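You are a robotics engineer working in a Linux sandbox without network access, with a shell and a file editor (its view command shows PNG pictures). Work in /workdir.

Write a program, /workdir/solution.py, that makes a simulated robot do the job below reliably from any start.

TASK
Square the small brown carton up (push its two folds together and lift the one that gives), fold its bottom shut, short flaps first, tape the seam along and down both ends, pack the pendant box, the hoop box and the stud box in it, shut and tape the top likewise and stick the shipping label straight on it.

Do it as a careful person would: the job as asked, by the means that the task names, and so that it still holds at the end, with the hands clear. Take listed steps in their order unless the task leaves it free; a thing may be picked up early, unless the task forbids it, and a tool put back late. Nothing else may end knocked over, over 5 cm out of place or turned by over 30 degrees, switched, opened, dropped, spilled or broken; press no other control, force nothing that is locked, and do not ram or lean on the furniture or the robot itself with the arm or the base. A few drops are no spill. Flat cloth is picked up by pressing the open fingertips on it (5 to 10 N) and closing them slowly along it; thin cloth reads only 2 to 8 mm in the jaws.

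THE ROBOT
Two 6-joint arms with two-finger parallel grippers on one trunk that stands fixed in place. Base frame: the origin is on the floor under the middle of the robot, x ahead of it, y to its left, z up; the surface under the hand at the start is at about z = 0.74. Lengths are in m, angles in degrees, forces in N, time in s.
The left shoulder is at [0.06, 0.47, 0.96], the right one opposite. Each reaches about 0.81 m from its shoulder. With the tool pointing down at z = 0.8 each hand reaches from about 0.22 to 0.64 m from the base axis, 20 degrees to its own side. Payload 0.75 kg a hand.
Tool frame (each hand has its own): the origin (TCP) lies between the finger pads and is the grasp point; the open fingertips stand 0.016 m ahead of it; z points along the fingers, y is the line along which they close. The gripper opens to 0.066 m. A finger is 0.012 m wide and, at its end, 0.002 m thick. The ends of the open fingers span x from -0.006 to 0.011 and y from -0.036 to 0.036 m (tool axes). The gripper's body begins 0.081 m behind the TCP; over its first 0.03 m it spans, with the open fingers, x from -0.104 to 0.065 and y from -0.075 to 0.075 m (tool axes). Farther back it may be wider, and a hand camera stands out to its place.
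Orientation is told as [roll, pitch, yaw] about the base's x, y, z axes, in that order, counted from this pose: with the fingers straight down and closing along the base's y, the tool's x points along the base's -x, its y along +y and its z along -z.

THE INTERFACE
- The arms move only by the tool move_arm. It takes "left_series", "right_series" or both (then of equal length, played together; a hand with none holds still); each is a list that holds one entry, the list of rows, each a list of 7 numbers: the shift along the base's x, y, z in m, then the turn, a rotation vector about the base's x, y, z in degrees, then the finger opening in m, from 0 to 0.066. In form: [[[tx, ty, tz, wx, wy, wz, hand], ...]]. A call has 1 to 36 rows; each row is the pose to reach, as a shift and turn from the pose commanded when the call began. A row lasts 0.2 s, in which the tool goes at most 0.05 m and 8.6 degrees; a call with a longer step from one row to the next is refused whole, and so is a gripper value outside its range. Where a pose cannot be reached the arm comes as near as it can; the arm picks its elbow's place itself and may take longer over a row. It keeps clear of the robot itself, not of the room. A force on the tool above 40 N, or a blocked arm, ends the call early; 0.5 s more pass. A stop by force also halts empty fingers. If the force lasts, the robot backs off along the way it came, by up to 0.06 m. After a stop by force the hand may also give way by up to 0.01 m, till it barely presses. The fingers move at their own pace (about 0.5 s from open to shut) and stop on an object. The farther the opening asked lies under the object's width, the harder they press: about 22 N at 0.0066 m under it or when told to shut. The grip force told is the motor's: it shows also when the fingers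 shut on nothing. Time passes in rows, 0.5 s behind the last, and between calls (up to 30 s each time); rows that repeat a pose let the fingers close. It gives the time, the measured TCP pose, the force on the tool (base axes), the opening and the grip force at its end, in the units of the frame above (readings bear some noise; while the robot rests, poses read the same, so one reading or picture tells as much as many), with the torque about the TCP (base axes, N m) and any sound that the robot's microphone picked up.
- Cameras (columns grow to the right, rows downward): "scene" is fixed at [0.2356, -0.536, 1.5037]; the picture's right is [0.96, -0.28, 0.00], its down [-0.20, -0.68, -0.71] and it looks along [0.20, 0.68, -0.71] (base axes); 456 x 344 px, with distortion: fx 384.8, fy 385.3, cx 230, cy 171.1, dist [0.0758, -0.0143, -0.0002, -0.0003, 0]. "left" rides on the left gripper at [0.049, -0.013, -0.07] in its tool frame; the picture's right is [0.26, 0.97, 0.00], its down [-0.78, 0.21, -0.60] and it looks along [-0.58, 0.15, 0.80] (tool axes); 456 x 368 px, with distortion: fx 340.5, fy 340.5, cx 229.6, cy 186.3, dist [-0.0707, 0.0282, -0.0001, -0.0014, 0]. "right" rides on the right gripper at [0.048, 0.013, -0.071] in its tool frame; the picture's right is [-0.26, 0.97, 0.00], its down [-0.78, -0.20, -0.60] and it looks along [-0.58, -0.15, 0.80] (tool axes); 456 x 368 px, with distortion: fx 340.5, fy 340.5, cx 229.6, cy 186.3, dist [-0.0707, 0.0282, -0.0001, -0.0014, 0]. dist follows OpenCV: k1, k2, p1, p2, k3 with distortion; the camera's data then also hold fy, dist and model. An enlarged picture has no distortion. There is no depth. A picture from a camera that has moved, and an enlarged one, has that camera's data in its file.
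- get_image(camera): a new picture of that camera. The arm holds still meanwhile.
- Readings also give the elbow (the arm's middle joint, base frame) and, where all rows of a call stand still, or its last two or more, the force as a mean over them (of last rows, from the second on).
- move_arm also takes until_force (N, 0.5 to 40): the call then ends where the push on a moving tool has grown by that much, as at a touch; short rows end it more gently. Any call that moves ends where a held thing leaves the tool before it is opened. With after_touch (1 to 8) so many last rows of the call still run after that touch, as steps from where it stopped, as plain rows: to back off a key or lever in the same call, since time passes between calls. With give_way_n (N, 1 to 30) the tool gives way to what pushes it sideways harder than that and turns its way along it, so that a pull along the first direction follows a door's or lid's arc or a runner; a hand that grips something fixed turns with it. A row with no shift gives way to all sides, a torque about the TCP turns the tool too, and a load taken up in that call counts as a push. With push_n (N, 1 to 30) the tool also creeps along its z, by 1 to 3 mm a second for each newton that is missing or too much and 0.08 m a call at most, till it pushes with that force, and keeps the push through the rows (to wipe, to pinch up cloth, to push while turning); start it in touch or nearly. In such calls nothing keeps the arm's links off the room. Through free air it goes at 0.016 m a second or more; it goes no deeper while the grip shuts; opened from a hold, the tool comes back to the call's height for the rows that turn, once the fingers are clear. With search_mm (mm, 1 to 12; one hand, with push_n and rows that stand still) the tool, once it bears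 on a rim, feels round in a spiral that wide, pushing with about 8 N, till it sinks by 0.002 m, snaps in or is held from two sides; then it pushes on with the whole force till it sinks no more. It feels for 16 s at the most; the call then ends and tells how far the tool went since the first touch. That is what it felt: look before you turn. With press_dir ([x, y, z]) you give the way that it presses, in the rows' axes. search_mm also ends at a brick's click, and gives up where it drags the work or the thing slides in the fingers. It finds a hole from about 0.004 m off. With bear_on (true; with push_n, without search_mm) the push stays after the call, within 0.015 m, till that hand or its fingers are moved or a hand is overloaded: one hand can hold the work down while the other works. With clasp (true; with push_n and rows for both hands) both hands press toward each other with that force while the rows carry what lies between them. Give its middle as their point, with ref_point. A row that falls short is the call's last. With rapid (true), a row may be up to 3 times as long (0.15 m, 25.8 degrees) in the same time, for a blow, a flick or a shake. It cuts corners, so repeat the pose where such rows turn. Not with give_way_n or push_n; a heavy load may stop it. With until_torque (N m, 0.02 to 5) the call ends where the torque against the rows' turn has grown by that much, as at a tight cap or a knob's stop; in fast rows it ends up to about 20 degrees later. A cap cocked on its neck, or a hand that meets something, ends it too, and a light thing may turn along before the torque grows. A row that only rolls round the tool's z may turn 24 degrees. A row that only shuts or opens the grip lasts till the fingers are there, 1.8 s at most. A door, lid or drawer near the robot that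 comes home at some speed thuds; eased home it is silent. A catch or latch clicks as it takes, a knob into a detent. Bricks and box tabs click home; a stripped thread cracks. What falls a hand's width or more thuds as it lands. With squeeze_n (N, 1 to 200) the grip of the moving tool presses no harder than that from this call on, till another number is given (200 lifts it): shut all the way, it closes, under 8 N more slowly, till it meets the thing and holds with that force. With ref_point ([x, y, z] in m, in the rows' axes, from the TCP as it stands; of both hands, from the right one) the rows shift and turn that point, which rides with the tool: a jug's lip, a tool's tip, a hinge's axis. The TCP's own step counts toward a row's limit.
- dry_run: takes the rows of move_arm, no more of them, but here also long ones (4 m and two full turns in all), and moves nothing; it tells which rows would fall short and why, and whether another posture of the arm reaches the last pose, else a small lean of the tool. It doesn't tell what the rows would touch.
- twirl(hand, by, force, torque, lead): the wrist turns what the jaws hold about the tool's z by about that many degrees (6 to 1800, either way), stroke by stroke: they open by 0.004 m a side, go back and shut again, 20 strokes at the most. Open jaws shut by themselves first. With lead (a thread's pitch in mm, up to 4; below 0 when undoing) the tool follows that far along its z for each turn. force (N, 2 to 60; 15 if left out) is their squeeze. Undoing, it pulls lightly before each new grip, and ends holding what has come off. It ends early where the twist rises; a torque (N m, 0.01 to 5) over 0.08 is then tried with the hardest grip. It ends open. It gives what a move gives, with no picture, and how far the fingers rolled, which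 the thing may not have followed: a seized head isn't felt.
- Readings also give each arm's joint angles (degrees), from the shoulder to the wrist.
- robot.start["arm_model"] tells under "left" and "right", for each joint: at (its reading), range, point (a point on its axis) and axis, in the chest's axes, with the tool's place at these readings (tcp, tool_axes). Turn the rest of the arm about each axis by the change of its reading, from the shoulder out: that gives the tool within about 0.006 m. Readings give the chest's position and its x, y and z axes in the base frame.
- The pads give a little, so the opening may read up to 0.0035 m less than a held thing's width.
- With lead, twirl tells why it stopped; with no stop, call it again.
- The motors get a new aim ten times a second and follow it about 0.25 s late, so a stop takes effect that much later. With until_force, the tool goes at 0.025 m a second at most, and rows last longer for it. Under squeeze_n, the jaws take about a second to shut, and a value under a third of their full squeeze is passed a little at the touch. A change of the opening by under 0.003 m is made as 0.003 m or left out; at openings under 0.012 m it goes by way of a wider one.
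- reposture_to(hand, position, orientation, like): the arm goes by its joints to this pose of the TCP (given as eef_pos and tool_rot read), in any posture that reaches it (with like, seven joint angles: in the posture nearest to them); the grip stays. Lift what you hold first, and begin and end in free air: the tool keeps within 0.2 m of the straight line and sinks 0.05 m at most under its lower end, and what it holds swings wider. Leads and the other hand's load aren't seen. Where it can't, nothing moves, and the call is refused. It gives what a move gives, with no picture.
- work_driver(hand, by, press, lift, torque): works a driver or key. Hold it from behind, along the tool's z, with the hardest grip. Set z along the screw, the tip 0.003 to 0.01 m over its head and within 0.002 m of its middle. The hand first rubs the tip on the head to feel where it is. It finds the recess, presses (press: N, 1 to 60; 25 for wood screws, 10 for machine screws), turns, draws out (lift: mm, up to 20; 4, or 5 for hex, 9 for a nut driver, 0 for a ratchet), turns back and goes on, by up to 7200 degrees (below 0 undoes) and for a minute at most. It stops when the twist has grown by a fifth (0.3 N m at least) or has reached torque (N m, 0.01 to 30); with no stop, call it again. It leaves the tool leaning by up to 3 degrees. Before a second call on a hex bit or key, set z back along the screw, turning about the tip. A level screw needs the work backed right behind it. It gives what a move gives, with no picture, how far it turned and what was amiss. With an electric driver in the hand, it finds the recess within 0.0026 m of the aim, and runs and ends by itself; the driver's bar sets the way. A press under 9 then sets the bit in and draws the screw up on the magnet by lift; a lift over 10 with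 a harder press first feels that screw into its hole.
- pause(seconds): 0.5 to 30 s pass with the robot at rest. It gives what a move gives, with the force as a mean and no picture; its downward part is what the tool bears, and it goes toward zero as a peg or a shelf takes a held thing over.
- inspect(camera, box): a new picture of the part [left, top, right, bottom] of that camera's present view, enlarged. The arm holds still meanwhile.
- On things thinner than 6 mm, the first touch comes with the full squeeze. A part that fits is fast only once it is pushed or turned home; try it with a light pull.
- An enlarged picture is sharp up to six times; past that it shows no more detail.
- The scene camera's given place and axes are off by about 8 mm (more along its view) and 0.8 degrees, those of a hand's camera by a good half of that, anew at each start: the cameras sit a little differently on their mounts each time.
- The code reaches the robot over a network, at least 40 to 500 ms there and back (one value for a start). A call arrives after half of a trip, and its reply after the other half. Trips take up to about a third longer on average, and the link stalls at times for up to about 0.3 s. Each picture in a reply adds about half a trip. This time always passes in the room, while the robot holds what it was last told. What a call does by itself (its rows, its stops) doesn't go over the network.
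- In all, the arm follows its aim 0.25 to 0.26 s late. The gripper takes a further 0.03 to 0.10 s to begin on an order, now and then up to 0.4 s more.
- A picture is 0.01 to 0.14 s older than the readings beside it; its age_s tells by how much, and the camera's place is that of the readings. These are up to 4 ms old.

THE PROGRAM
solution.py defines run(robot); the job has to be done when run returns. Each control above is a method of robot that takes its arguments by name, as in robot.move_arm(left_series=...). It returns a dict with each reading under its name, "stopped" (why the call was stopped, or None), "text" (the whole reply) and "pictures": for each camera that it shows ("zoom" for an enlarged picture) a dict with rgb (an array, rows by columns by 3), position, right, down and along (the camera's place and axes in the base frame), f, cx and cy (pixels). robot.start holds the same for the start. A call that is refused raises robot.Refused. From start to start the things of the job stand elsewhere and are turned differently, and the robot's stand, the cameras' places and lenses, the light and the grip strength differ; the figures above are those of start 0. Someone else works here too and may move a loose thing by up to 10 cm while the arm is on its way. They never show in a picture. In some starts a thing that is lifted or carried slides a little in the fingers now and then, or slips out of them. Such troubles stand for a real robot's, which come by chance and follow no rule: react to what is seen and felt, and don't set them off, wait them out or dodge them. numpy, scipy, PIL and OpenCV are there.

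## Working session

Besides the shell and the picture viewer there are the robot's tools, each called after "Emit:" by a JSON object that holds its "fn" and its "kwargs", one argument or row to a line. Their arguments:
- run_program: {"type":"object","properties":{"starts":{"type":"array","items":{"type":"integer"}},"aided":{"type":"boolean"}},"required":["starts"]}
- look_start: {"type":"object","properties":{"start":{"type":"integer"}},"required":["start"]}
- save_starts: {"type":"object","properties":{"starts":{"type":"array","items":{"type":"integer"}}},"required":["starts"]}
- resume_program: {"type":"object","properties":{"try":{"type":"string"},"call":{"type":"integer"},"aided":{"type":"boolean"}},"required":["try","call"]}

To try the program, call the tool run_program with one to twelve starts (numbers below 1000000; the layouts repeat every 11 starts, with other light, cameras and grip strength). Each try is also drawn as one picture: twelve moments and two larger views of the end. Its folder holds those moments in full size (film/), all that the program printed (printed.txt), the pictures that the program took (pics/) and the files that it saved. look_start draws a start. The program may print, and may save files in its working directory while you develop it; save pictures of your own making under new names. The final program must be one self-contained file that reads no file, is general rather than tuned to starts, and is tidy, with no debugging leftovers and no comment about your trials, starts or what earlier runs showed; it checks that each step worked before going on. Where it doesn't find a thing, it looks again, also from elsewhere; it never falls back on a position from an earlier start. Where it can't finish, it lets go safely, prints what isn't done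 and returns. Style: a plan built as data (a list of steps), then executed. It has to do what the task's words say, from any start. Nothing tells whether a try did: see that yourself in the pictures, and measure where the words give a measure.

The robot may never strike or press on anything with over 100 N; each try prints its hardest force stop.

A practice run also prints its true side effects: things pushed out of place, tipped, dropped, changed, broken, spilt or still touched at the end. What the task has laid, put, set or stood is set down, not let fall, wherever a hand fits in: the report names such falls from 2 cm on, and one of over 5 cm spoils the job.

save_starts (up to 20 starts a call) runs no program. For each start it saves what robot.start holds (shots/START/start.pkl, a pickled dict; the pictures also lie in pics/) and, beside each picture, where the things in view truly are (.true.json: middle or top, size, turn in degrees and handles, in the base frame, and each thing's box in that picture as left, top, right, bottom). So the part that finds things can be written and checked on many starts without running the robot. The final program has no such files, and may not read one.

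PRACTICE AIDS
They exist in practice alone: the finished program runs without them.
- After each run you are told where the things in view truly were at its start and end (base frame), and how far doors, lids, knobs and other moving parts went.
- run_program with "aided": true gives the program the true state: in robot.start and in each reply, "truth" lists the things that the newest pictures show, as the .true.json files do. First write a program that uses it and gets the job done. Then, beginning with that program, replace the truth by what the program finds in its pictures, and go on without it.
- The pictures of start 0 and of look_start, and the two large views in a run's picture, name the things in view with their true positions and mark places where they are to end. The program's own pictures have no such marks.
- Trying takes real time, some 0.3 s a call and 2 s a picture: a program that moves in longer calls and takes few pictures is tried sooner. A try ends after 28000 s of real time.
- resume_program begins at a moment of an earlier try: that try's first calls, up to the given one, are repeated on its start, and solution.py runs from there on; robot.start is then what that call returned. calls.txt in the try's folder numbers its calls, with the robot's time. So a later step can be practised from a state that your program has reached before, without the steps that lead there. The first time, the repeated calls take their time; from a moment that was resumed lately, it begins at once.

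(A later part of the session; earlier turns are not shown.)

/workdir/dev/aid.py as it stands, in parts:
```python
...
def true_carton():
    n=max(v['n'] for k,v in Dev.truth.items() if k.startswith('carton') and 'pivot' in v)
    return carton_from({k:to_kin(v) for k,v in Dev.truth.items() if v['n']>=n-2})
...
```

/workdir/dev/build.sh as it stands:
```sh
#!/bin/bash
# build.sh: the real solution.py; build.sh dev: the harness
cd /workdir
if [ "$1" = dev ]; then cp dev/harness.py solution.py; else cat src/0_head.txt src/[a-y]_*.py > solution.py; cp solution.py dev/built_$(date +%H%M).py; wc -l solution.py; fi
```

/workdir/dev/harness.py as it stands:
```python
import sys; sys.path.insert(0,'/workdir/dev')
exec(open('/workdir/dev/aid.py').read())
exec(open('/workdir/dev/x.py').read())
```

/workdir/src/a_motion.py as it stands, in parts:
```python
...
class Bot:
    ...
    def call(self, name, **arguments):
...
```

View /workdir/pics/m.png

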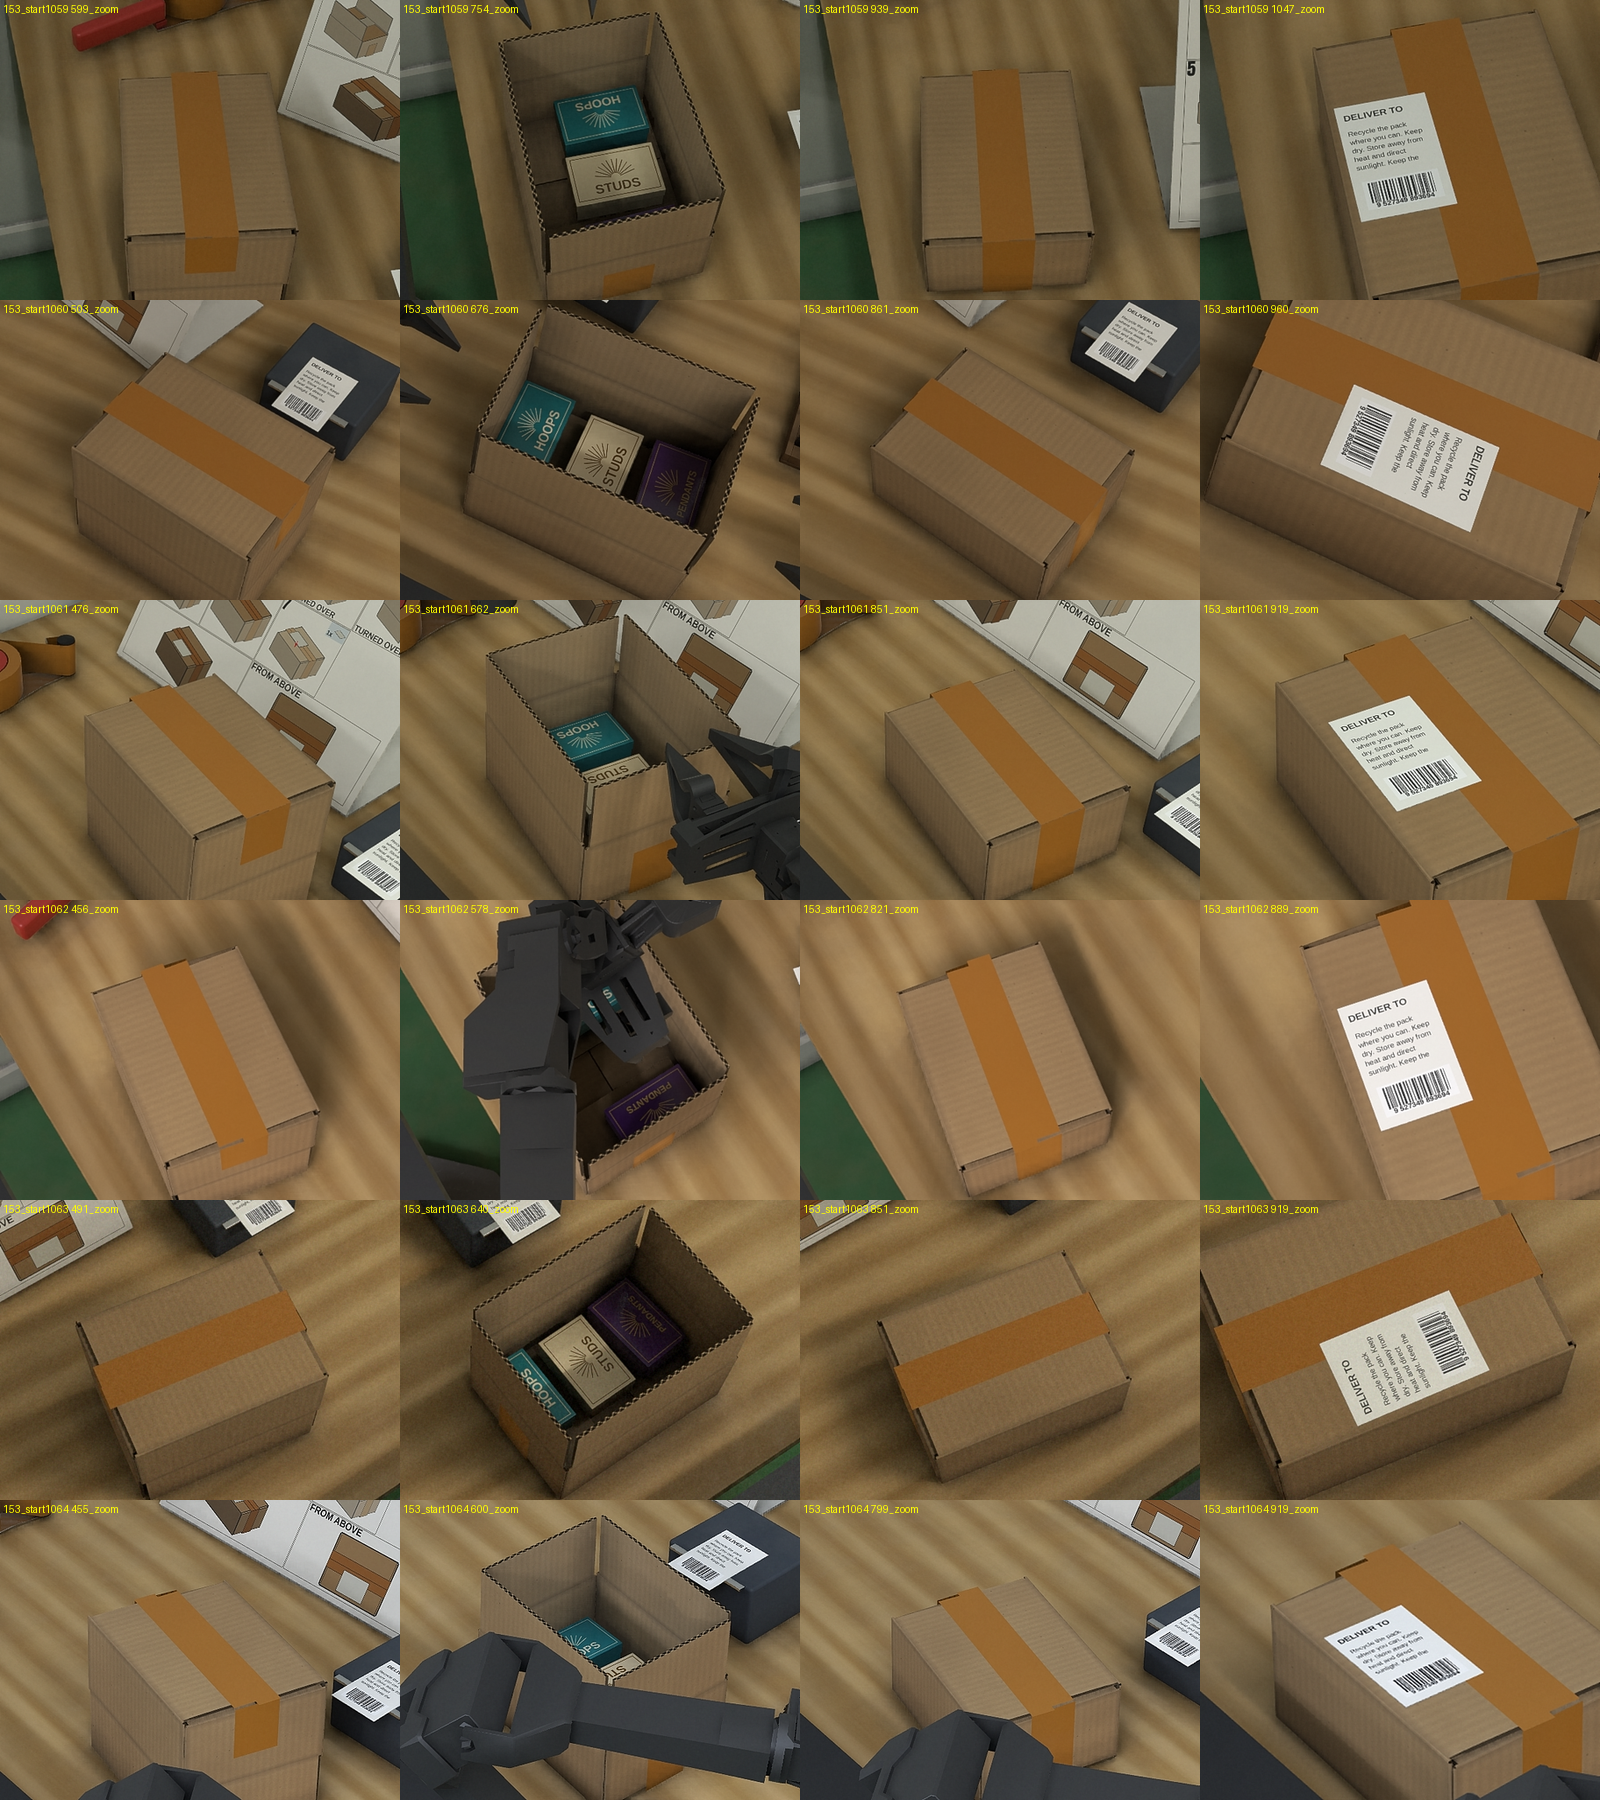

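```bash
cd /workdir && cat src/g_erect.py src/g_fold.py
```

```text
# ---------------------------------------------------------------- squaring the carton up

NEAR_SPOT, FAR_SPOT = 0.03 * X, 0.2 * X     # where the flat carton is pressed to slide it, and to swing it round
TWIST = 2.4                                 # the fingertips turn it by so many radians for each metre that it slides


class Erecting(Bench):
    @property
    def squared(self):
        return self.blank.values[3] > 72

    def slide_route(self, spot, start, goal):
        """Places (x, y and yaw) by way of which a spot of the flat carton slides, so that it passes the other things.
        The carton tends to trail behind that spot."""
        outline = np.array([(x, y, 0) for x in np.linspace(-0.104, 0.254, 10) for y in np.linspace(-0.122, 0.122, 7)]) - spot
        lever = spot[0] - HALF_WIDE
        blocks = [block for name, block in self.bot.blocks.items() if name not in ('table', 'stand', 'carton')]

        def score(corners):
            path, legs = np.linspace(corners[:-1], corners[1:], 6)[1:].reshape(-1, 3), np.diff(corners, axis=0)
            points = np.array([at_height(place, TABLE) + outline @ spin(place[2]).T for place in path])
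            room = np.min([block.distance(points) for block in blocks], (0, 2))
            yaws = corners[1:, 2] - legs[:, 2] / 2
            trailing = (legs[:, 1] * cos(yaws) - legs[:, 0] * sin(yaws)) * lever / (lever ** 2 + 0.113 ** 2)
            amiss = np.r_[0.012 - room, self.edge + 0.06 - points[..., 0].mean(1), 0.275 - path[:, 0],
                          norm(path[:, :2] - self.left.shoulder[:2]) - 0.58,
                          abs(np.radians(legs[:, 2]) - trailing) / TWIST - norm(legs[:, :2])]
            return -amiss.clip(0).sum() - norm(legs * [1, 1, 0.002]).sum() / 20

        chance, best = np.random.default_rng(0), np.linspace(start, goal, 5)
        result = score(best)
        for _ in range(1200):
            trial = best.copy()
            trial[chance.integers(1, 4)] += chance.normal(0, 1, 3) * [0.03, 0.03, 8] * chance.choice([0.2, 1, 2])
            result, best = max((result, best), (score(trial), trial), key=lambda pair: pair[0])
        return best[1:]

    def slide_blank(self):
        """Draws the flat carton to where both hands reach its folds."""
        blank = self.blank
        place = np.array([min(np.clip(self.edge + 0.115, 0.31, 0.35), self.label.tip[0] - 0.135), 0.01, -90])
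        for slack in (1, 1, 1.2, 1.4, 1.6, 2):
            askew = wrap(blank.values[2] - place[2])
            spot = NEAR_SPOT if abs(askew) < 50 else FAR_SPOT
            start = np.r_[(blank.centre + blank.axes @ spot)[:2], place[2] + askew]
            if self.squared or np.all(abs(start - place) < slack * np.array([0.012, 0.02, 5])):
                return
            self.drag(blank, [self.left], spot, TABLE + 0.01, self.slide_route(spot, start, place) - start)
            self.peer(self.left, blank.centre + 0.05 * blank.axes[:, 0])
            self.find(blank)
        raise Failed('the flat carton does not slide into place')

    def touch_table(self, hand, tip, axes):
        poses = [by_tip(at_height(tip, TABLE + z), axes, 0) for z in (0.08, 0.03, 0.014)]
        self.bot.travel(hand, poses, ['table', 'carton'])
        self.bot.fly(hand, poses[1])
        self.bot.go(hand, poses[2], step=0.008)
        if not self.bot.touch(hand, -UP, 0.036):
            raise Failed(f'the {hand.side} hand does not feel the table')

    def feel(self, hand, direction, height):
        """Steps along at one height till the hand is held back."""
        for _ in range(14):
            self.bot.shift(hand, 0.005 * direction + 0.7 * (height - hand.pos[2]) * UP)
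            if -hand.lag @ direction > 0.005:
                return
        raise Failed('the folds of the carton are not where they were seen')

    def lift_fold(self):
        """Pushes the folds together and lifts the right one, which gives."""
        bot, left, right, blank = self.bot, self.left, self.right, self.blank
        yaw, u = blank.values[2], blank.axes[:, 0]
        if self.squared:
            return
        self.touch_table(left, blank.centre - 0.12 * u, tilt(yaw, 19, 180))
        if blank.values[3] > 14:
            return
        self.touch_table(right, blank.centre + 0.27 * u, tilt(yaw + 180, 15))
        height = right.pos[2] + 0.005
        bot.go(right, (at_height(right.p, height),))
        self.feel(right, -u, height)
        hinge = right.pos + TIP * right.R[:, 2] - 0.015 * u - arc(2, u, 2 * HALF_WIDE)

        def at(rise):
            ease = np.clip((rise - 35) / 30, 0, 1) * (0.009 * u - 0.003 * UP)
            return by_tip(hinge + arc(rise, u, 2 * HALF_WIDE) + ease, tilt(yaw + 180, 15 + rise / 4))

        bot.go(right, *map(at, (10, 20, 30, 40, 50, 60, 70, 77)), step=0.01)
        bot.go(right, *map(at, range(70, 29, -10)), step=0.02)
        bot.fly(right, (right.p + 0.07 * u + 0.02 * UP,))
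        blank.values = np.r_[blank.values[:2] - 0.015 * u[:2], yaw, 30]
        self.find(blank, ())
        if blank.values[3] < 14:
            raise Failed('the fold of the carton has not risen')

    def overbend(self):
        """Takes the raised fold between the spread fingers and bends it well past square, since it springs back."""
        bot, left, right, blank = self.bot, self.left, self.right, self.blank
        yaw, u = blank.values[2], blank.axes[:, 0]

        def at(rise, up=0.0, lean=20.0):
            axes = tilt(yaw + 180, lean, 90)
            front = axes[:, 1] * -np.sign(axes[:, 1] @ u)
            return by_tip(hinge + arc(rise, u, 2 * HALF_WIDE) + up * UP - OPEN / 2 * front, axes, OPEN)

        if self.squared:
            return
        hinge, first = blank.hinge - 0.03 * u + 0.006 * UP, max(18, blank.values[3] - 16)
        start = at(first)
        above = start[0] + 0.03 * u + 0.07 * UP, *start[1:]
        if norm(right.p - above[0]) > 0.15:
            bot.travel(right, [above, start, at(90), at(143)], ['carton', 'table'])
        bot.fly(right, above, (start[0] + 0.04 * UP,))
        bot.go(right, start, step=0.012)
        self.feel(right, -u, start[0][2])
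        hinge = hinge + right.p - start[0]
        bot.go(right, *[at(max(rise, first), 0.002) for rise in range(26, 51, 8)], step=0.01)
        heel = left.p + left.R @ [-0.006, 0, TIP]
        leaning = [tilt(yaw, lean, 180) for lean in (25, 31, 37)]
        bot.go(left, *[by_tip(heel + 0.006 * axes[:, 0], axes) for axes in leaning], swing=3)
        bot.go(right, at(60, 0.001), at(70, -0.002, 18), at(80, -0.006, 15), at(87, -0.011, 12), *[at(92, -0.015, 12)] * 8,
               step=0.01)
        bot.shift(left, 0.012 * UP - 0.02 * u, step=0.01)
        bot.fly(left, (left.p - 0.1 * u + 0.04 * UP,), (left.p - 0.15 * u + 0.15 * UP,))
        bot.go(right, *[at(rise, np.interp(rise, [100, 125], [-0.014, 0]), np.interp(rise, [90, 110, 143], [12, 10, 22]))
                        for rise in (100, 110, 120, 130, 137, 143)], step=0.01)
        bot.go(right, *[at(rise, 0.004, 16) for rise in range(132, 91, -10)], step=0.01)
        bot.fly(right, (right.p + 0.04 * u + 0.06 * UP,), (right.p + 0.2 * u + 0.08 * UP,))
        blank.values = np.r_[blank.values[:3], 86]
        self.note(blank)
        self.find(blank)
        if not self.squared:
            raise Failed('the carton has sprung back')

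    def see_blank(self):
        self.park()
        self.find(self.blank)


# ---------------------------------------------------------------- folding the flaps

# Level fingers bear on a short flap's edge and take it along, then draw back onto its face:
# the tips' way inward and up from the hinge, and the hand's lean.
SHORT_FOLD = [(-0.02, 0.11, 88), (0.015, 0.1, 88), (0.015, 0.078, 88), (0.036, 0.072, 88), (0.054, 0.064, 88), (0.07, 0.051, 88),
              (0.081, 0.036, 86), (0.087, 0.021, 84), (0.08, 0.011, 80), (0.066, 0.002, 72), (0.05, -0.002, 60)]
# A long flap is stiff at first: how far it is folded, and the force on its edge.
LONG_FOLD = [(0, 7), (15, 8), (30, 5), (45, 3), (54, 3), (66, 2), (80, 2), (92, 2), (92, 2)]
# How the flaps rest when they are let go after each part of the folding.
FOLD_STATES = [(0, 0, 0, 0), (54, 54, 2, 0), (85, 85, 30, 0), (88, 88, 52, 0), (88, 88, 52, 34)]


def flank(point, course, lean, opening, back=0.0):
    """The pose that lays the fingers' lower side on a point, so far back from their tips."""
    axes = tilt(course, lean, 180)
    return by_tip(point + (0.006 + 0.123 * back) * axes[:, 0] + back * axes[:, 2], axes, opening)


class Folding(Bench):
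    def on_carton(self, u, n, z):
        """A point given along, across and above the middle of the carton's rim."""
        return self.carton.centre + self.carton.axes @ [u, n, z]

    def watch(self, *folds, plain=0.0):
        """Looks how the carton has shifted under the hands, which stay where they are; a match must be so plain to count.
        The folds are told as they should be, followed by two bounds where they are to be read."""
        carton, views = self.carton, self.glance(self.carton)
        expected = carton.values = np.r_[carton.values[:4], [np.ravel(fold)[0] for fold in folds]]
        if carton.update(views, far=False) and carton.quality < plain:
            carton.values = expected
        for k, fold in enumerate(folds):
            if np.ndim(fold):
                carton.read_fold(views, k, *fold[1:], 12)
        self.note(carton)

    def see_folds(self, states):
        """Looks, with the hands out of the way, how far the folding has got."""
        self.park()
        views = self.overview(self.carton)
        self.carton.recognise(views, states)
        if not self.carton.update(views):
            self.seek(self.carton)
        self.note(self.carton)

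    @property
    def short_flaps_caught(self):
        return self.carton.folds[:2].min() > 75 and self.carton.folds[2] > 22

    @property
    def folded(self):
        return self.short_flaps_caught and self.carton.folds[3] > 18

    def at_short_flap(self, hand, inward, up, lean):
        course = self.carton.values[2] + 90 - 90 * hand.sign
        return flank(self.on_carton(hand.sign * (inward - HALF_LONG - CARD / 2), 0, up), course, lean, 0.04)

    def fold_short_flaps(self):
        """Presses both short flaps down at once, so that their pushes cancel."""
        def go():
            paths = {hand: [self.at_short_flap(hand, *stop) for stop in SHORT_FOLD] for hand in self.hands}
            for hand, path in paths.items():
                self.bot.travel(hand, path, ['carton', 'label'])
            return paths

        if self.short_flaps_caught:
            return
        paths = self.line_up(self.carton, go)
        self.bot.play({hand: path[:2] for hand, path in paths.items()}, free=True, step=0.012)
        for part in (slice(2, 8), slice(8, None)):
            self.bot.play({hand: path[part] for hand, path in paths.items()}, step=0.006, swing=3)
            self.bot.settle({hand: path[part][-1][0] for hand, path in paths.items()})

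    def hold_short_flaps(self):
        """The left hand takes over both short flaps from above, which frees the right one."""
        bot, left, right = self.bot, self.left, self.right

        def holding(fold, up=0.0, across=0.048):
            n = self.carton.axes[:, 1]
            return by_tip(self.on_carton(0.067 * (sin(fold) - 1), across, 0.067 * cos(fold) + up + 0.002),
                          frame(0.2 * n - UP, -n), OPEN)

        if self.short_flaps_caught:
            return
        bot.go(left, self.at_short_flap(left, 0.045, 0.025, 66), self.at_short_flap(left, 0.03, 0.05, 70), step=0.012)
        bot.fly(left, self.at_short_flap(left, 0, 0.11, 70))
        self.watch(50, 90, *self.carton.folds[2:])
        path = [holding(50, 0.06, 0.03), holding(50, 0.012), *map(holding, (50, 60, 75, 95))]
        bot.travel(left, path, ['carton'])
        bot.fly(left, path[1])
        bot.settle({left: left.p})
        bot.go(left, *path[2:], step=0.005)
        bot.go(right, self.at_short_flap(right, 0.04, 0.02, 66), self.at_short_flap(right, 0, 0.05, 70), step=0.012)
        bot.fly(right, self.at_short_flap(right, -0.05, 0.09, 75))
        self.watch((93, 45, 100), (93, 45, 100), *self.carton.folds[2:])
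        if self.carton.folds[:2].min() < 68:
            raise Failed('a short flap has got away from the fingers')

    def at_near_flap(self, fold, force=0.0, up=0.0, back=0.0):
        """The right finger's flank on the edge of the near long flap."""
        edge = self.on_carton(0.04, FLAP * sin(fold) - HALF_WIDE - CARD / 2 - back, CARD + FLAP * cos(fold) + up)
        pose = flank(edge, self.carton.values[2] + 120, min(self.lean, np.interp(fold, [50, 92], [88, 64])), 0, 0.018)
        return self.right.pressing(pose, force * (0.25 * self.carton.axes[:, 1] - UP), edge)

    def fold_near_flap(self):
        """Presses the near long flap over the short ones, so that the left hand can leave them."""
        bot, left, right, near = self.bot, self.left, self.right, self.at_near_flap
        held, start = not self.short_flaps_caught, max(self.carton.folds[2], 0)

        def route(_, lean, push=0):
            self.lean = lean
            return [near(start, 0, 0.03, 0.04), near(start, 0, 0.015, 0.004), near(start, 0, 0, 0.004),
                    *[near(max(fold, start), min(force, push)) for fold, force in LONG_FOLD]]

        if self.folded:
            return
        option = self.choose(route, [(right, lean) for lean in range(88, 67, -3)], ['carton']) or (right, 66)
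        bot.travel(right, route(*option), ['carton'])
        path = route(right, self.lean, 10 if held else 2)
        bot.fly(right, path[1])
        bot.go(right, *path[2:8], step=0.007)
        self.watch(92, 92, (52, 0, 75), self.carton.folds[3])
        if self.carton.folds[2] < 30:
            raise Failed('the near long flap is stuck')
        if held:
            bot.fly(left, (left.p + 0.105 * UP - 0.02 * self.carton.axes[:, 1],))
        bot.track(right, route(right, self.lean, 2)[8:], step=0.008, swing=3)
        self.watch(90, 90, 90, 0)

    def fold_far_flap(self):
        """Draws the far long flap in. Let go, the long flaps spring half way up but keep the short ones down."""
        bot, left, right, near = self.bot, self.left, self.right, self.at_near_flap

        def far(fold, off=0.007, up=0.0):
            n, radius = self.carton.axes[:, 1], np.interp(fold, [0, 40], [0.06, 0.055])
            tip = self.on_carton(-0.045, HALF_WIDE + CARD / 2, CARD + up) + arc(90 - fold, -n, radius) + arc(180 - fold, -n, off)
            return by_tip(tip, frame(0.55 * n - UP, -n), OPEN)

        if self.folded:
            return
        bot.travel(left, [far(0, 0.04, 0.04), far(0, 0.04), far(40), far(78)], ['carton'], 0.002)
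        bot.fly(left, far(0, 0.04))
        bot.track(left, [far(0, 0.025), far(20, 0.012), far(40), far(60, 0.005), far(78, 0.003)], 0.008, step=0.008)
        bot.go(left, far(70), far(50), far(35), far(35, 0.01, 0.05), step=0.015)
        bot.go(right, near(70), near(50), near(35), near(35, 0, 0.02), step=0.015)
        bot.fly(right, near(35, 0, 0.05, 0.06))
        self.see_folds(FOLD_STATES)
        if not self.folded:
            raise Failed('the flaps have sprung open again')
```

```bash
cd /workdir && for f in $(grep -l "stick_label" runs/1[0-4]*/log.txt | tail -14); do echo "$f: $(grep -o 'phi [0-9]*' $f | awk '{print $2}' | tr '\n' ' ' | cut -c1-200)"; done
```

```text
runs/108_start56/log.txt: 87 87 87 87 
runs/108_start57/log.txt: 89 90 90 90 90 90 
runs/108_start63/log.txt: 87 88 88 88 88 
runs/109_start66/log.txt: 90 90 90 90 90 
runs/109_start69/log.txt: 90 90 90 90 
runs/109_start71/log.txt: 90 90 90 90 90 90 
runs/109_start72/log.txt: 87 87 87 88 87 
runs/109_start76/log.txt: 2 89 89 89 89 
runs/111_start1002/log.txt: 90 90 90 89 
runs/111_start1003/log.txt: 87 87 87 87 
runs/134_start1010/log.txt: 89 89 89 90 89 89 89 90 90 90 90 90 90 90 90 90 90 90 90 90 90 90 90 90 90 90 90 90 90 90 90 90 90 
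runs/134_start1021/log.txt: 89 89 89 89 89 89 89 89 89 90 90 90 90 90 90 90 90 90 90 90 90 90 90 90 90 90 90 90 90 90 
runs/134_start1022/log.txt: 89 89 89 90 90 90 90 90 90 90 90 90 90 90 90 90 90 90 90 90 90 90 90 90 90 90 
runs/141_start1032/log.txt: 2 2 2 2 2 2 2 2 2 2 2 2 90 90 90 90 90 90 90 90 90 90 90 90 90 90 90 90 
```

```bash
cd /workdir && cat src/h_move.py src/i_tape.py
```

```text
# ---------------------------------------------------------------- carrying the carton

LIFT = 0.018    # the carton is carried this far over the table
SQUEEZE = 9     # and clasped with this force


def rolled(place, angle):
    """A stop for the carton on the table, rolled from its side onto its top flaps (90) or its bottom (-90):
    its middle, its axes (along, bottom to top, across) and the hands' lean toward its top."""
    height = (LONG_RIM + (FLAP if angle > 0 else CARD / 2)) * abs(sin(angle)) + (HALF_WIDE + CARD) * cos(angle)
    return at_height(place, TABLE + height), spin(place[2]) @ turn(-angle * X), np.interp(angle, [-90, 0], [-11, 15])


def carried(stops):
    """From the first of the stops to the last, by way of all of them lifted."""
    return [stops[0], *[(middle + LIFT * UP, *rest) for middle, *rest in stops], stops[-1]]


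class Carrying(Folding):
    def at_end(self, hand, stop, gap=HALF_LONG + CARD, offset=0.0, up=0.0, opening=OPEN):
        middle, axes, lean = stop
        tip = middle + axes @ [-hand.sign * gap, 0.014, offset] + up * UP
        return by_tip(tip, axes @ frame([hand.sign * cos(lean), sin(lean), 0], -Y), opening)

    def clasp(self, thing, route, offset=0.0, opening=0.012):
        """Clasps the carton by its ends between the fingertips of both hands, and takes it along a route.
        With the left hand spread and the right one nearly shut, all fingertips bear."""
        def pose(hand, stop, gap, up=0.0, force=0.0):
            at = self.at_end(hand, stop, gap, offset, up, OPEN if hand is self.left else opening)
            return hand.pressing(at, force * hand.sign * stop[1][:, 0], at[0])

        def both(stops, gap, up=0.0, force=0.0, **options):
            self.bot.play({hand: [pose(hand, stop, gap, up, force) for stop in stops] for hand in self.hands}, **options)

        def go():
            stops = route()
            for hand in self.hands:
                self.bot.travel(hand, [pose(hand, stops[0], wall + 0.06, 0.04), *[pose(hand, stop, wall) for stop in stops]],
                                [thing.name, 'label', 'tape gun'], 0.002)
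            return stops

        wall = HALF_LONG + CARD
        first, *stops = self.line_up(thing, go)
        both([first], wall + 0.04, free=True)
        both([first], wall + 0.022, free=True, step=0.01)
        both([first], wall, step=0.008)
        both([first], wall, force=SQUEEZE, step=0.008)
        both(stops[:-1], wall, force=SQUEEZE, step=0.015, swing=5)
        both(stops[-1:], wall, force=SQUEEZE, step=0.004)
        both(stops[-1:], wall, step=0.008)
        both(stops[-1:], wall + 0.02, step=0.008, free=True)
        both(stops[-1:], wall + 0.05, 0.03, step=0.012, free=True)

    def work_place(self):
        """Where both hands reach all flaps and the gun can pass: x, y and yaw."""
        return np.array([max(0.4, self.edge + 0.125), 0.122, -102])

    def stand_up(self):
        """Stands the open carton on its top flaps, with its bottom up."""
        blank, place = self.blank, self.work_place()

        def route():
            middle = blank.centre + CARD * UP + arc(blank.values[3], blank.axes[:, 0], HALF_WIDE)
            start = np.array([max(middle[0], 0.335), place[1], -90])
            rolling = [rolled(start + (place - start) * angle / 90, angle) for angle in range(0, 91, 10)]
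            return carried([(middle, blank.axes, 15), *rolling])

        self.clasp(blank, route, 0.022)
        self.carton.values = np.r_[place, 90, 0, 0, 0, 0]
        self.find(self.carton)

    def turn_over(self):
        """Turns the carton onto its taped bottom. Its open flaps swing away from the robot, short of the label."""
        carton, (near, far) = self.carton, np.minimum(self.label.tip[0] - np.array([0.155, 0.11]), 0.37)

        def place(angle):
            return np.array([np.interp(angle, [-70, -20], [far, near]), 0.09, -94])

        self.clasp(carton, lambda: carried([rolled(carton.values, 90),
                                            *[rolled(place(angle), angle) for angle in range(90, -91, -10)]]))
        carton.legs, carton.taped, carton.values = False, 0, np.r_[place(-90), 90, 0, 0, 0, 0]
        self.find(carton)

    def shove(self, place):
        """Carries the carton elsewhere while it stands on its flaps, and slides it there once it stands on its bottom."""
        carton = self.carton

        def route():
            stops = [rolled(values, 90 if carton.legs else -90) for values in (carton.values, place)]
            return carried(stops) if carton.legs else [*stops, stops[-1]]

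        self.clasp(carton, route, opening=0.012 if carton.legs else OPEN)
        carton.values = np.r_[place, carton.values[3:]]
        self.find(carton)

    def keep_at(self, place, leeway):
        for slack in (1, 1, 1.5, 2):
            if np.all(abs(self.carton.values[:3] - place) < slack * np.array(leeway)):
                return
            self.shove(place)
        raise Failed('the carton does not get into place')

    def place_for_folding(self):
        self.see_folds(FOLD_STATES)
        self.keep_at(self.work_place(), [0.02, 0.018, 6])

    def place_for_taping(self):
        if self.carton.folds[2:].min() > 60:
            self.see_folds([FOLD_STATES[-1], (90, 90, 90, 90)])
        self.keep_at(self.work_place() + [0, -0.003, 1.5], [0.016, 0.009, 4.5])

    def place_for_packing(self):
        self.keep_at(np.array([np.clip(self.label.tip[0] - 0.11, self.edge + 0.07, 0.37), -0.02, -90]), [0.02, 0.02, 7])


# ---------------------------------------------------------------- taping

PINCH = HANDLE + [0.01, 0, -0.013]      # where the fingertips hold the gun
NOSE = np.array([0.12, -0.06, -0.027])  # the corner on which it pivots as it is lifted
HANG = 50                               # it turns in the fingers till its handle rests on the gripper, at this lean
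GUN_GRIPS = list(itertools.product((12, 6, 18), (0, 6, -6, 12, -12)))     # the hand's lean and swing
GRIP_STIFFNESS = 0.14                   # N m for each degree that the gun bends in the fingers
RADIUS = 0.0125                         # of the roller
ROLL_FORCES = 12, 15                    # with which it is pressed on the seam: at first, and once that has left it bare
DRIFT = 0.008                           # it moves so far toward the robot as the soft arm presses it on
WALL = HALF_LONG + CARD + RADIUS
GIVE = 0.006                            # the gun gives by so much in the fingers at a light touch
WALL_AIM = {1: -0.001, -1: 0.006}       # across the seam, where it is set on the right and left walls, for it drifts there too
GUN_BALLS = np.array([(0, 0, 0, .06), (.06, -.04, 0, .032), (.105, -.057, -.014, .019), (.105, -.057, .014, .019),
                      *[(x, -.027, 0, .018) for x in (-.08, -.11, -.14, -.172)]])


class Taping(Folding):
    gun_home = None         # where the gun lay at first, and how it was taken up there
    hold = None             # the pose, force and point with which the right hand bears on the carton
    error = np.zeros(3)     # where the roller seems to be, less where its touches show it to be
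    aside = 0               # how far across the seam it is aimed, so as to run on the seam
    roll_force = ROLL_FORCES[0]

    def gun_route(self, values, lean, swing):
        """From above the handle, to the grip, and up with the gun."""
        flat, axes = spin(values[2] + swing), tilt(values[2] + swing, lean, 180)
        nose = at_height(values, GUN_LEVEL) + spin(values[2]) @ PINCH + flat @ (NOSE - PINCH)
        arch = [by_tip(nose + flat @ pitch(rise) @ (PINCH - NOSE), axes) for rise in np.linspace(0, HANG - lean, 4)]
        return [(arch[0][0] + 0.06 * UP, axes, 0.05), *arch, (arch[-1][0] + 0.03 * UP, axes)]

    def holds_gun(self):
        return 0.015 < self.left.width < 0.03

    def take_gun(self):
        bot, left = self.bot, self.left
        self.park(self.right)
        _, poses = self.approach(self.gun, lambda _, *grip: self.gun_route(self.gun.values, *grip),
                                 [(left, *grip) for grip in GUN_GRIPS], ['table'])
        bot.fly(left, (poses[1][0] + 0.03 * UP,), step=0.015)
        bot.settle({left: left.p})
        bot.go(left, poses[1], step=0.008)
        bot.grip(left, 0, squeeze_n=12)
        bot.go(left, *poses[2:], step=0.012)
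        bot.grip(left, 0, squeeze_n=200)
        self.gun_home = self.gun_home or (self.gun.values, poses, left.q)
        left.taken = self.gun_home[1:]
        if not self.holds_gun():
            raise Failed('the tape gun is not in the hand')
        del bot.blocks['tape gun']
        self.hold_gun(PINCH - TIP * tilt(0, HANG, 180)[:, 2], tilt(0, HANG, 180))

    def hold_gun(self, place, axes):
        """Notes the pose of the tool in the axes of the gun."""
        self.gun_grip, self.left.load = (place, axes), np.c_[(GUN_BALLS[:, :3] - place) @ axes, GUN_BALLS[:, 3]]

    def held_gun(self):
        """The hub and the axes of the gun in the hand."""
        axes = self.left.rot @ self.gun_grip[1].T
        return self.left.pos - axes @ self.gun_grip[0], axes

    def sight_gun(self, views, spread):
        """Sees how the gun sits in the fingers. The spread is that of its shift and turn about the grip."""
        left, (hub, axes) = self.left, self.held_gun()

        def pose(values):
            turned = axes @ turn(values[3:])
            return hub + axes @ (PINCH + values[:3]) - turned @ PINCH, turned

        def shape(values):
            return placed(GUN, *pose(values))

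        guesses = [np.multiply(spread, [shift, 0, shift, 0, swing, 0]) for shift in (-1.4, 0, 1.4)
                   for swing in np.linspace(-1.5, 1.5, 5)]
        fits = [fit(views, shape, fit(views, shape, guess, spread), spread) for guess in guesses]
        hub, axes = pose(max(fits, key=lambda values: agreement(views, shape(values)) - norm(values / spread) / 100))
        self.hold_gun((left.pos - hub) @ axes, axes.T @ left.rot)

    def roller(self):
        """Where the roller is: along the seam, across it and above the top."""
        hub, axes = self.held_gun()
        return (hub + axes @ ROLLER - self.on_carton(0, 0, 1.5 * CARD)) @ self.carton.axes - self.error

    def at_roller(self, u, z, lean, inward=0.0, down=0.0):
        """The pose that has the roller so far along the seam and above the top, the handle leaning ahead (more, where the arm
        would else be stretched), and the roller pushing toward the left and down with those forces."""
        along = self.carton.axes[:, 0]
        roller = self.on_carton(u + self.error[0], self.aside, z + self.error[2] + 1.5 * CARD)
        force = -inward * along - down * UP
        for more in range(0, 21, 2):
            axes = frame(-self.carton.axes[:, 1], sin(lean + more) * along - cos(lean + more) * UP)
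            axes = axes @ spin(np.cross(axes @ (ROLLER - PINCH), force) @ axes[:, 2] / GRIP_STIFFNESS)
            pose = self.left.pressing((roller + axes @ (self.gun_grip[0] - ROLLER), axes @ self.gun_grip[1]), force, roller)
            if any(q[2] > 36 for q in self.left.postures(*pose)):
                break
        return pose

    @property
    def tab(self):
        """How far the tape goes down the ends: on the top seam, till it meets that of the bottom."""
        return 0.052 if self.carton.legs else 0.044

    def raise_gun(self):
        """Brings the gun upright to the carton's right end, and has all three cameras look at it there."""
        self.aside, self.error, self.hold = 0, np.zeros(3), None
        self.bot.travel(self.left, [self.at_roller(0.14, 0, 10), self.at_roller(0.135, -self.tab, 8)], ['carton'])
        self.sight_gun([self.eyes.look(self.left)], [0.008, 0.002, 0.002, 3, 5, 4])
        hub = self.held_gun()[0]
        views = [self.eyes.zoom(hub, 0.16)]
        if self.peer(self.right, hub - 0.04 * UP, 25, (40, 30, 50)):
            views.append(self.eyes.look(self.right))
        self.sight_gun([view for view in views if view], [0.003, 0.002, 0.005, 2, 4, 1])
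        self.park(self.right)
        self.bot.fly(self.left, self.at_roller(0.15, 0.04, 10), step=0.015)

    def press_top(self, u, stops):
        """The right finger comes down on the top through stops (across, up and lean) and bears on it beside the seam.
        The gripper's body passes close by the near rim, so where the hand does not get down it tries again less far in."""
        bot, right = self.bot, self.right

        def route(hand, swing):
            return [flank(self.on_carton(u, n - back, z), self.carton.values[2] + 90 + swing, lean, 0)
                    for n, z, lean in (*stops, (0.018, 0.006, 66))]

        for force, back in ((20, 0), (16, 0.005), (12, 0.009)):
            bent = [(right, swing) for swing in range(10, 41, 2)
                    if any(q[2] > 36 for q in right.postures(*route(right, swing)[-1][:2]))]
            poses = route(*self.choose(route, bent, ['carton']) or (right, 40))
            bot.travel(right, poses, ['carton'])
            bot.fly(right, poses[1], step=0.015)
            bot.settle({right: right.p})
            self.hold = poses[-1], -force * UP, self.on_carton(u, 0.018 - back, 0.006)
            with contextlib.suppress(Failed):
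                bot.go(right, *poses[2:], step=0.008, swing=3)
                if right.lag[2] < 0.038:
                    bot.go(right, right.pressing(*self.hold), step=0.008, swing=3)
                    if right.pos[2] < poses[-1][0][2] + 0.015:
                        return self.watch(90, 90, 90, 90, plain=0.46)
            self.let_top_go()
            self.watch(*self.carton.folds, plain=0.46)
        raise Failed('the right hand cannot bear on the carton')

    def unevenness(self):
        """Of the lightness beyond the right fingertip: where the far flap is up, the dark gap between the short ones shows."""
        view = self.eyes.look(self.right)
        points = np.array([self.on_carton(u, 0.042, 1.5 * CARD) for u in np.linspace(-0.06, 0.03, 16)])
        return np.ptp(view.at(view.tones, view.project(points))[:, 0])

    def hold_top(self):
        """A finger lies across both long flaps and holds them shut and the carton in its place."""
        for reach in (0, 0.006, 0.01):
            self.find(self.carton, ())
            self.press_top(-0.01, [(0.03, 0.09, 66), (0.053 + reach, 0.074, 63), (0.053 + reach, 0.06, 63),
                                   (0.034 + reach, 0.04, 68), (0.024, 0.02, 70), (0.02, 0.012, 68)])
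            if self.unevenness() < 0.38:
                return
            self.let_top_go()
            self.carton.values[6:] = 50, 35
        raise Failed('the long flaps do not stay under the finger')

    def let_top_go(self):
        right, axes, self.hold = self.right, self.right.rot, None
        aways = [(right.pos + 0.06 * UP - 0.06 * self.carton.axes[:, 1], tilt(heading(axes[:, 2]) + swing, 56, 180))
                 for swing in (0, 6, 12, 18)]
        away = next((pose for pose in aways if any(q[2] > 28 for q in right.postures(*pose))), aways[-1])
        self.bot.go(right, (right.pos + 0.012 * UP, axes), away, step=0.012, swing=3)

    def roll(self, *stops):
        """Takes the roller through stops. Gives what is heard: the tape rips as it comes off its roll and snaps as it parts."""
        self.bot.heard = ''
        for _ in range(3):
            tracks = {self.left: [self.at_roller(*stop) for stop in stops]}
            if self.hold:
                tracks[self.right] = [self.right.pressing(*self.hold)]
            try:
                self.bot.play(tracks, step=0.007, swing=2.5)
                break
            except Failed as trouble:
                print(f'roll: {trouble}')
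                if not (self.hold and 'right hand' in str(trouble)):
                    break
                self.hold, stops = (self.hold[0], 0.75 * self.hold[1], self.hold[2]), stops[-1:]
        if not self.holds_gun():
            raise Failed('the tape gun has slipped out of the hand')
        return self.bot.heard

    def steer(self, across=0.002, gain=0.7):
        """Aims the next moves back at the seam."""
        self.aside = np.clip(self.aside - gain * (self.roller()[1] - across), -0.025, 0.025)

    def tape_wall(self, end, lean, start, stop, force):
        """Rolls over an end wall in line with the seam. Unless the tape is heard to come off its roll, does so again,
        harder and further to either side."""
        for more, aside in ((0, 0), (1.5, 0.009), (1.5, -0.009), (3, 0), (3, 0.018), (3, -0.018)):
            across = WALL_AIM[end] + aside
            for _ in range(3):
                self.roll((end * 0.13, start, lean))
                stuck = self.roll((end * WALL, start, lean, end * 3))
                self.error[0] += 0.8 * (self.roller()[0] - end * (WALL - GIVE))
                if stuck or abs(self.roller()[1] - across) < 0.004:
                    break
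                self.steer(across, 1)
            if 'rip' in ''.join([self.roll((end * WALL, z, lean, end * (force + more))) for z in (start, stop)]):
                self.error[1] += aside
                return force + more
            self.roll((end * 0.135, stop, lean))
        raise Failed('the tape does not stick to the wall')

    def start_tape(self):
        """Sticks the tape's end on the right wall and rolls up over the edge."""
        self.bot.fly(self.left, self.at_roller(0.15, 0, 10), self.at_roller(0.135, -self.tab, 8), step=0.01)
        self.steer(-0.004)
        self.tape_wall(1, 8, -self.tab, -0.006, 5.6)
        self.roll((0.112, 0.012, 9, 2), (0.1, 0.022, 10))
        for u, z in ((0.085, 0.022), (0.079, 0.02)):
            self.steer(DRIFT, 0.8)
            self.roll((u, z, 12))
        for u, lean in ((0.079, 12), (0.072, 14)):
            self.tape_top(u, lean)

    def tape_top(self, u, lean):
        """Rolls along the top, and notes at what height the roller seems to lie on it."""
        heard = self.roll((u, RADIUS, lean, 0, self.roll_force))
        self.error[2] += self.roller()[2] - RADIUS
        if self.error[2] < -0.011:
            raise Failed('the roller is not on the top')
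        return heard

    def run_tape(self):
        """Rolls along the seam, and the right hand takes hold again behind the gun."""
        self.let_top_go()
        for u, lean in ((0.035, 18), (-0.015, 24), (-0.07, 38)):
            self.steer(gain=0.5)
            if 'rip' not in self.tape_top(u, lean):
                self.roll_force = ROLL_FORCES[1]
                raise Failed('no tape comes off the roll')
            self.carton.taped = max(self.carton.taped, HALF_LONG + CARD - u)
        self.press_top(0.025, [(0, 0.06, 66), (0.018, 0.025, 66)])

    def cut_tape(self, z, force):
        """Tilts the blade into the tape, and again lower on the wall unless it snaps."""
        for lower in (0, 0.01, 0.02):
            if lower:
                self.roll((-WALL, z, 63, -force), (-WALL, z - lower, 63, -force))
            if any(self.roll((-WALL, z - lower, lean, -force)).endswith('snap') for lean in (50, 38, 30, 24)):
                return
        raise Failed('the tape is not cut')

    def end_tape(self):
        """Rolls over the left edge and down the wall, and cuts the tape there."""
        self.steer()
        self.roll((-0.078, RADIUS, 50, 0, 8), (-0.09, RADIUS, 58, 0, 6), (-0.11, 0.003, 61), (-0.122, -0.003, 63))
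        self.carton.taped = 2 * (HALF_LONG + CARD)
        self.steer(0.011)
        self.cut_tape(0.011 - self.tab, self.tape_wall(-1, 63, -0.014, 0.011 - self.tab, 6.6))
        self.bot.fly(self.left, self.at_roller(-0.15, -0.03, 42), self.at_roller(-0.19, 0.03, 42), step=0.012)
        self.let_top_go()
        self.park(self.right)

    def lay_gun(self):
        """Lays the gun down where it was, nose first. Whether it lies right is seen later."""
        try:
            self.put_back(self.left)
            self.park()
        except Failed as trouble:
            print(f'lay_gun: {trouble}')
            self.let_go()

    def check_tape(self):
        """Looks whether the seam is covered from edge to edge: the tape has more colour than the card beside it."""
        views = self.overview(self.carton)
        self.carton.update(views, far=False)
        points = np.array([[self.on_carton(u, n, 1.5 * CARD) for u in np.linspace(-0.094, 0.094, 25)]
                           for n in (-0.05, -0.01, 0.01, 0.05)])
        taped = bare = 0
        for view in views:
            pixels = view.project(points)
            shown = (view.shows(pixels) & ~view.at(view.arms, pixels)).all(0)
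            gain = [-0.5, 0.5, 0.5, -0.5] @ view.at(view.tones, pixels)[..., 1:].sum(-1)
            taped, bare = taped | shown & (gain > 0.2), bare | shown & (abs(gain) < 0.12)
        if np.any(bare & ~taped):
            self.roll_force = ROLL_FORCES[1]
            raise Failed('a part of the seam is bare')

    def restore_gun(self):
        """Sees that the gun lies where it was, and lays it down anew if not."""
        self.find(self.gun)
        if np.any(abs(self.gun.values - self.gun_home[0]) > [0.03, 0.03, 20]):
            self.take_gun()
            self.lay_gun()
            raise Failed('the tape gun did not lie where it was')
```

```bash
cd /workdir && cat > dev/x.py <<'EOF'
UNTIL=16
Dev.verbose=('fold_short_flaps','hold_short_flaps','fold_near_flap','fold_far_flap','hold_top')
Dev.tell=lambda h:h.side[0]
def C(tag='',look=True):
    if 'FAKE' in globals(): return
    if look: Dev.job.bot.call('get_image',camera='scene')
    try: o,R,phi,fl=true_carton()
    except Exception: return print('  ',tag,'no truth')
    print(f" @{tag} phi {phi:.1f}",' '.join(f"{k[0]}{k.split()[1][0].replace('b','B')}:{v:.0f}" for k,v in sorted(fl.items()) if abs(v)>2.5))
_mark=mark
def mark(job,k):
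    if k>=5: C(STEPS[k][1])
    _mark(job,k)
EOF
dev/build.sh dev
```

```text
(no output)
```

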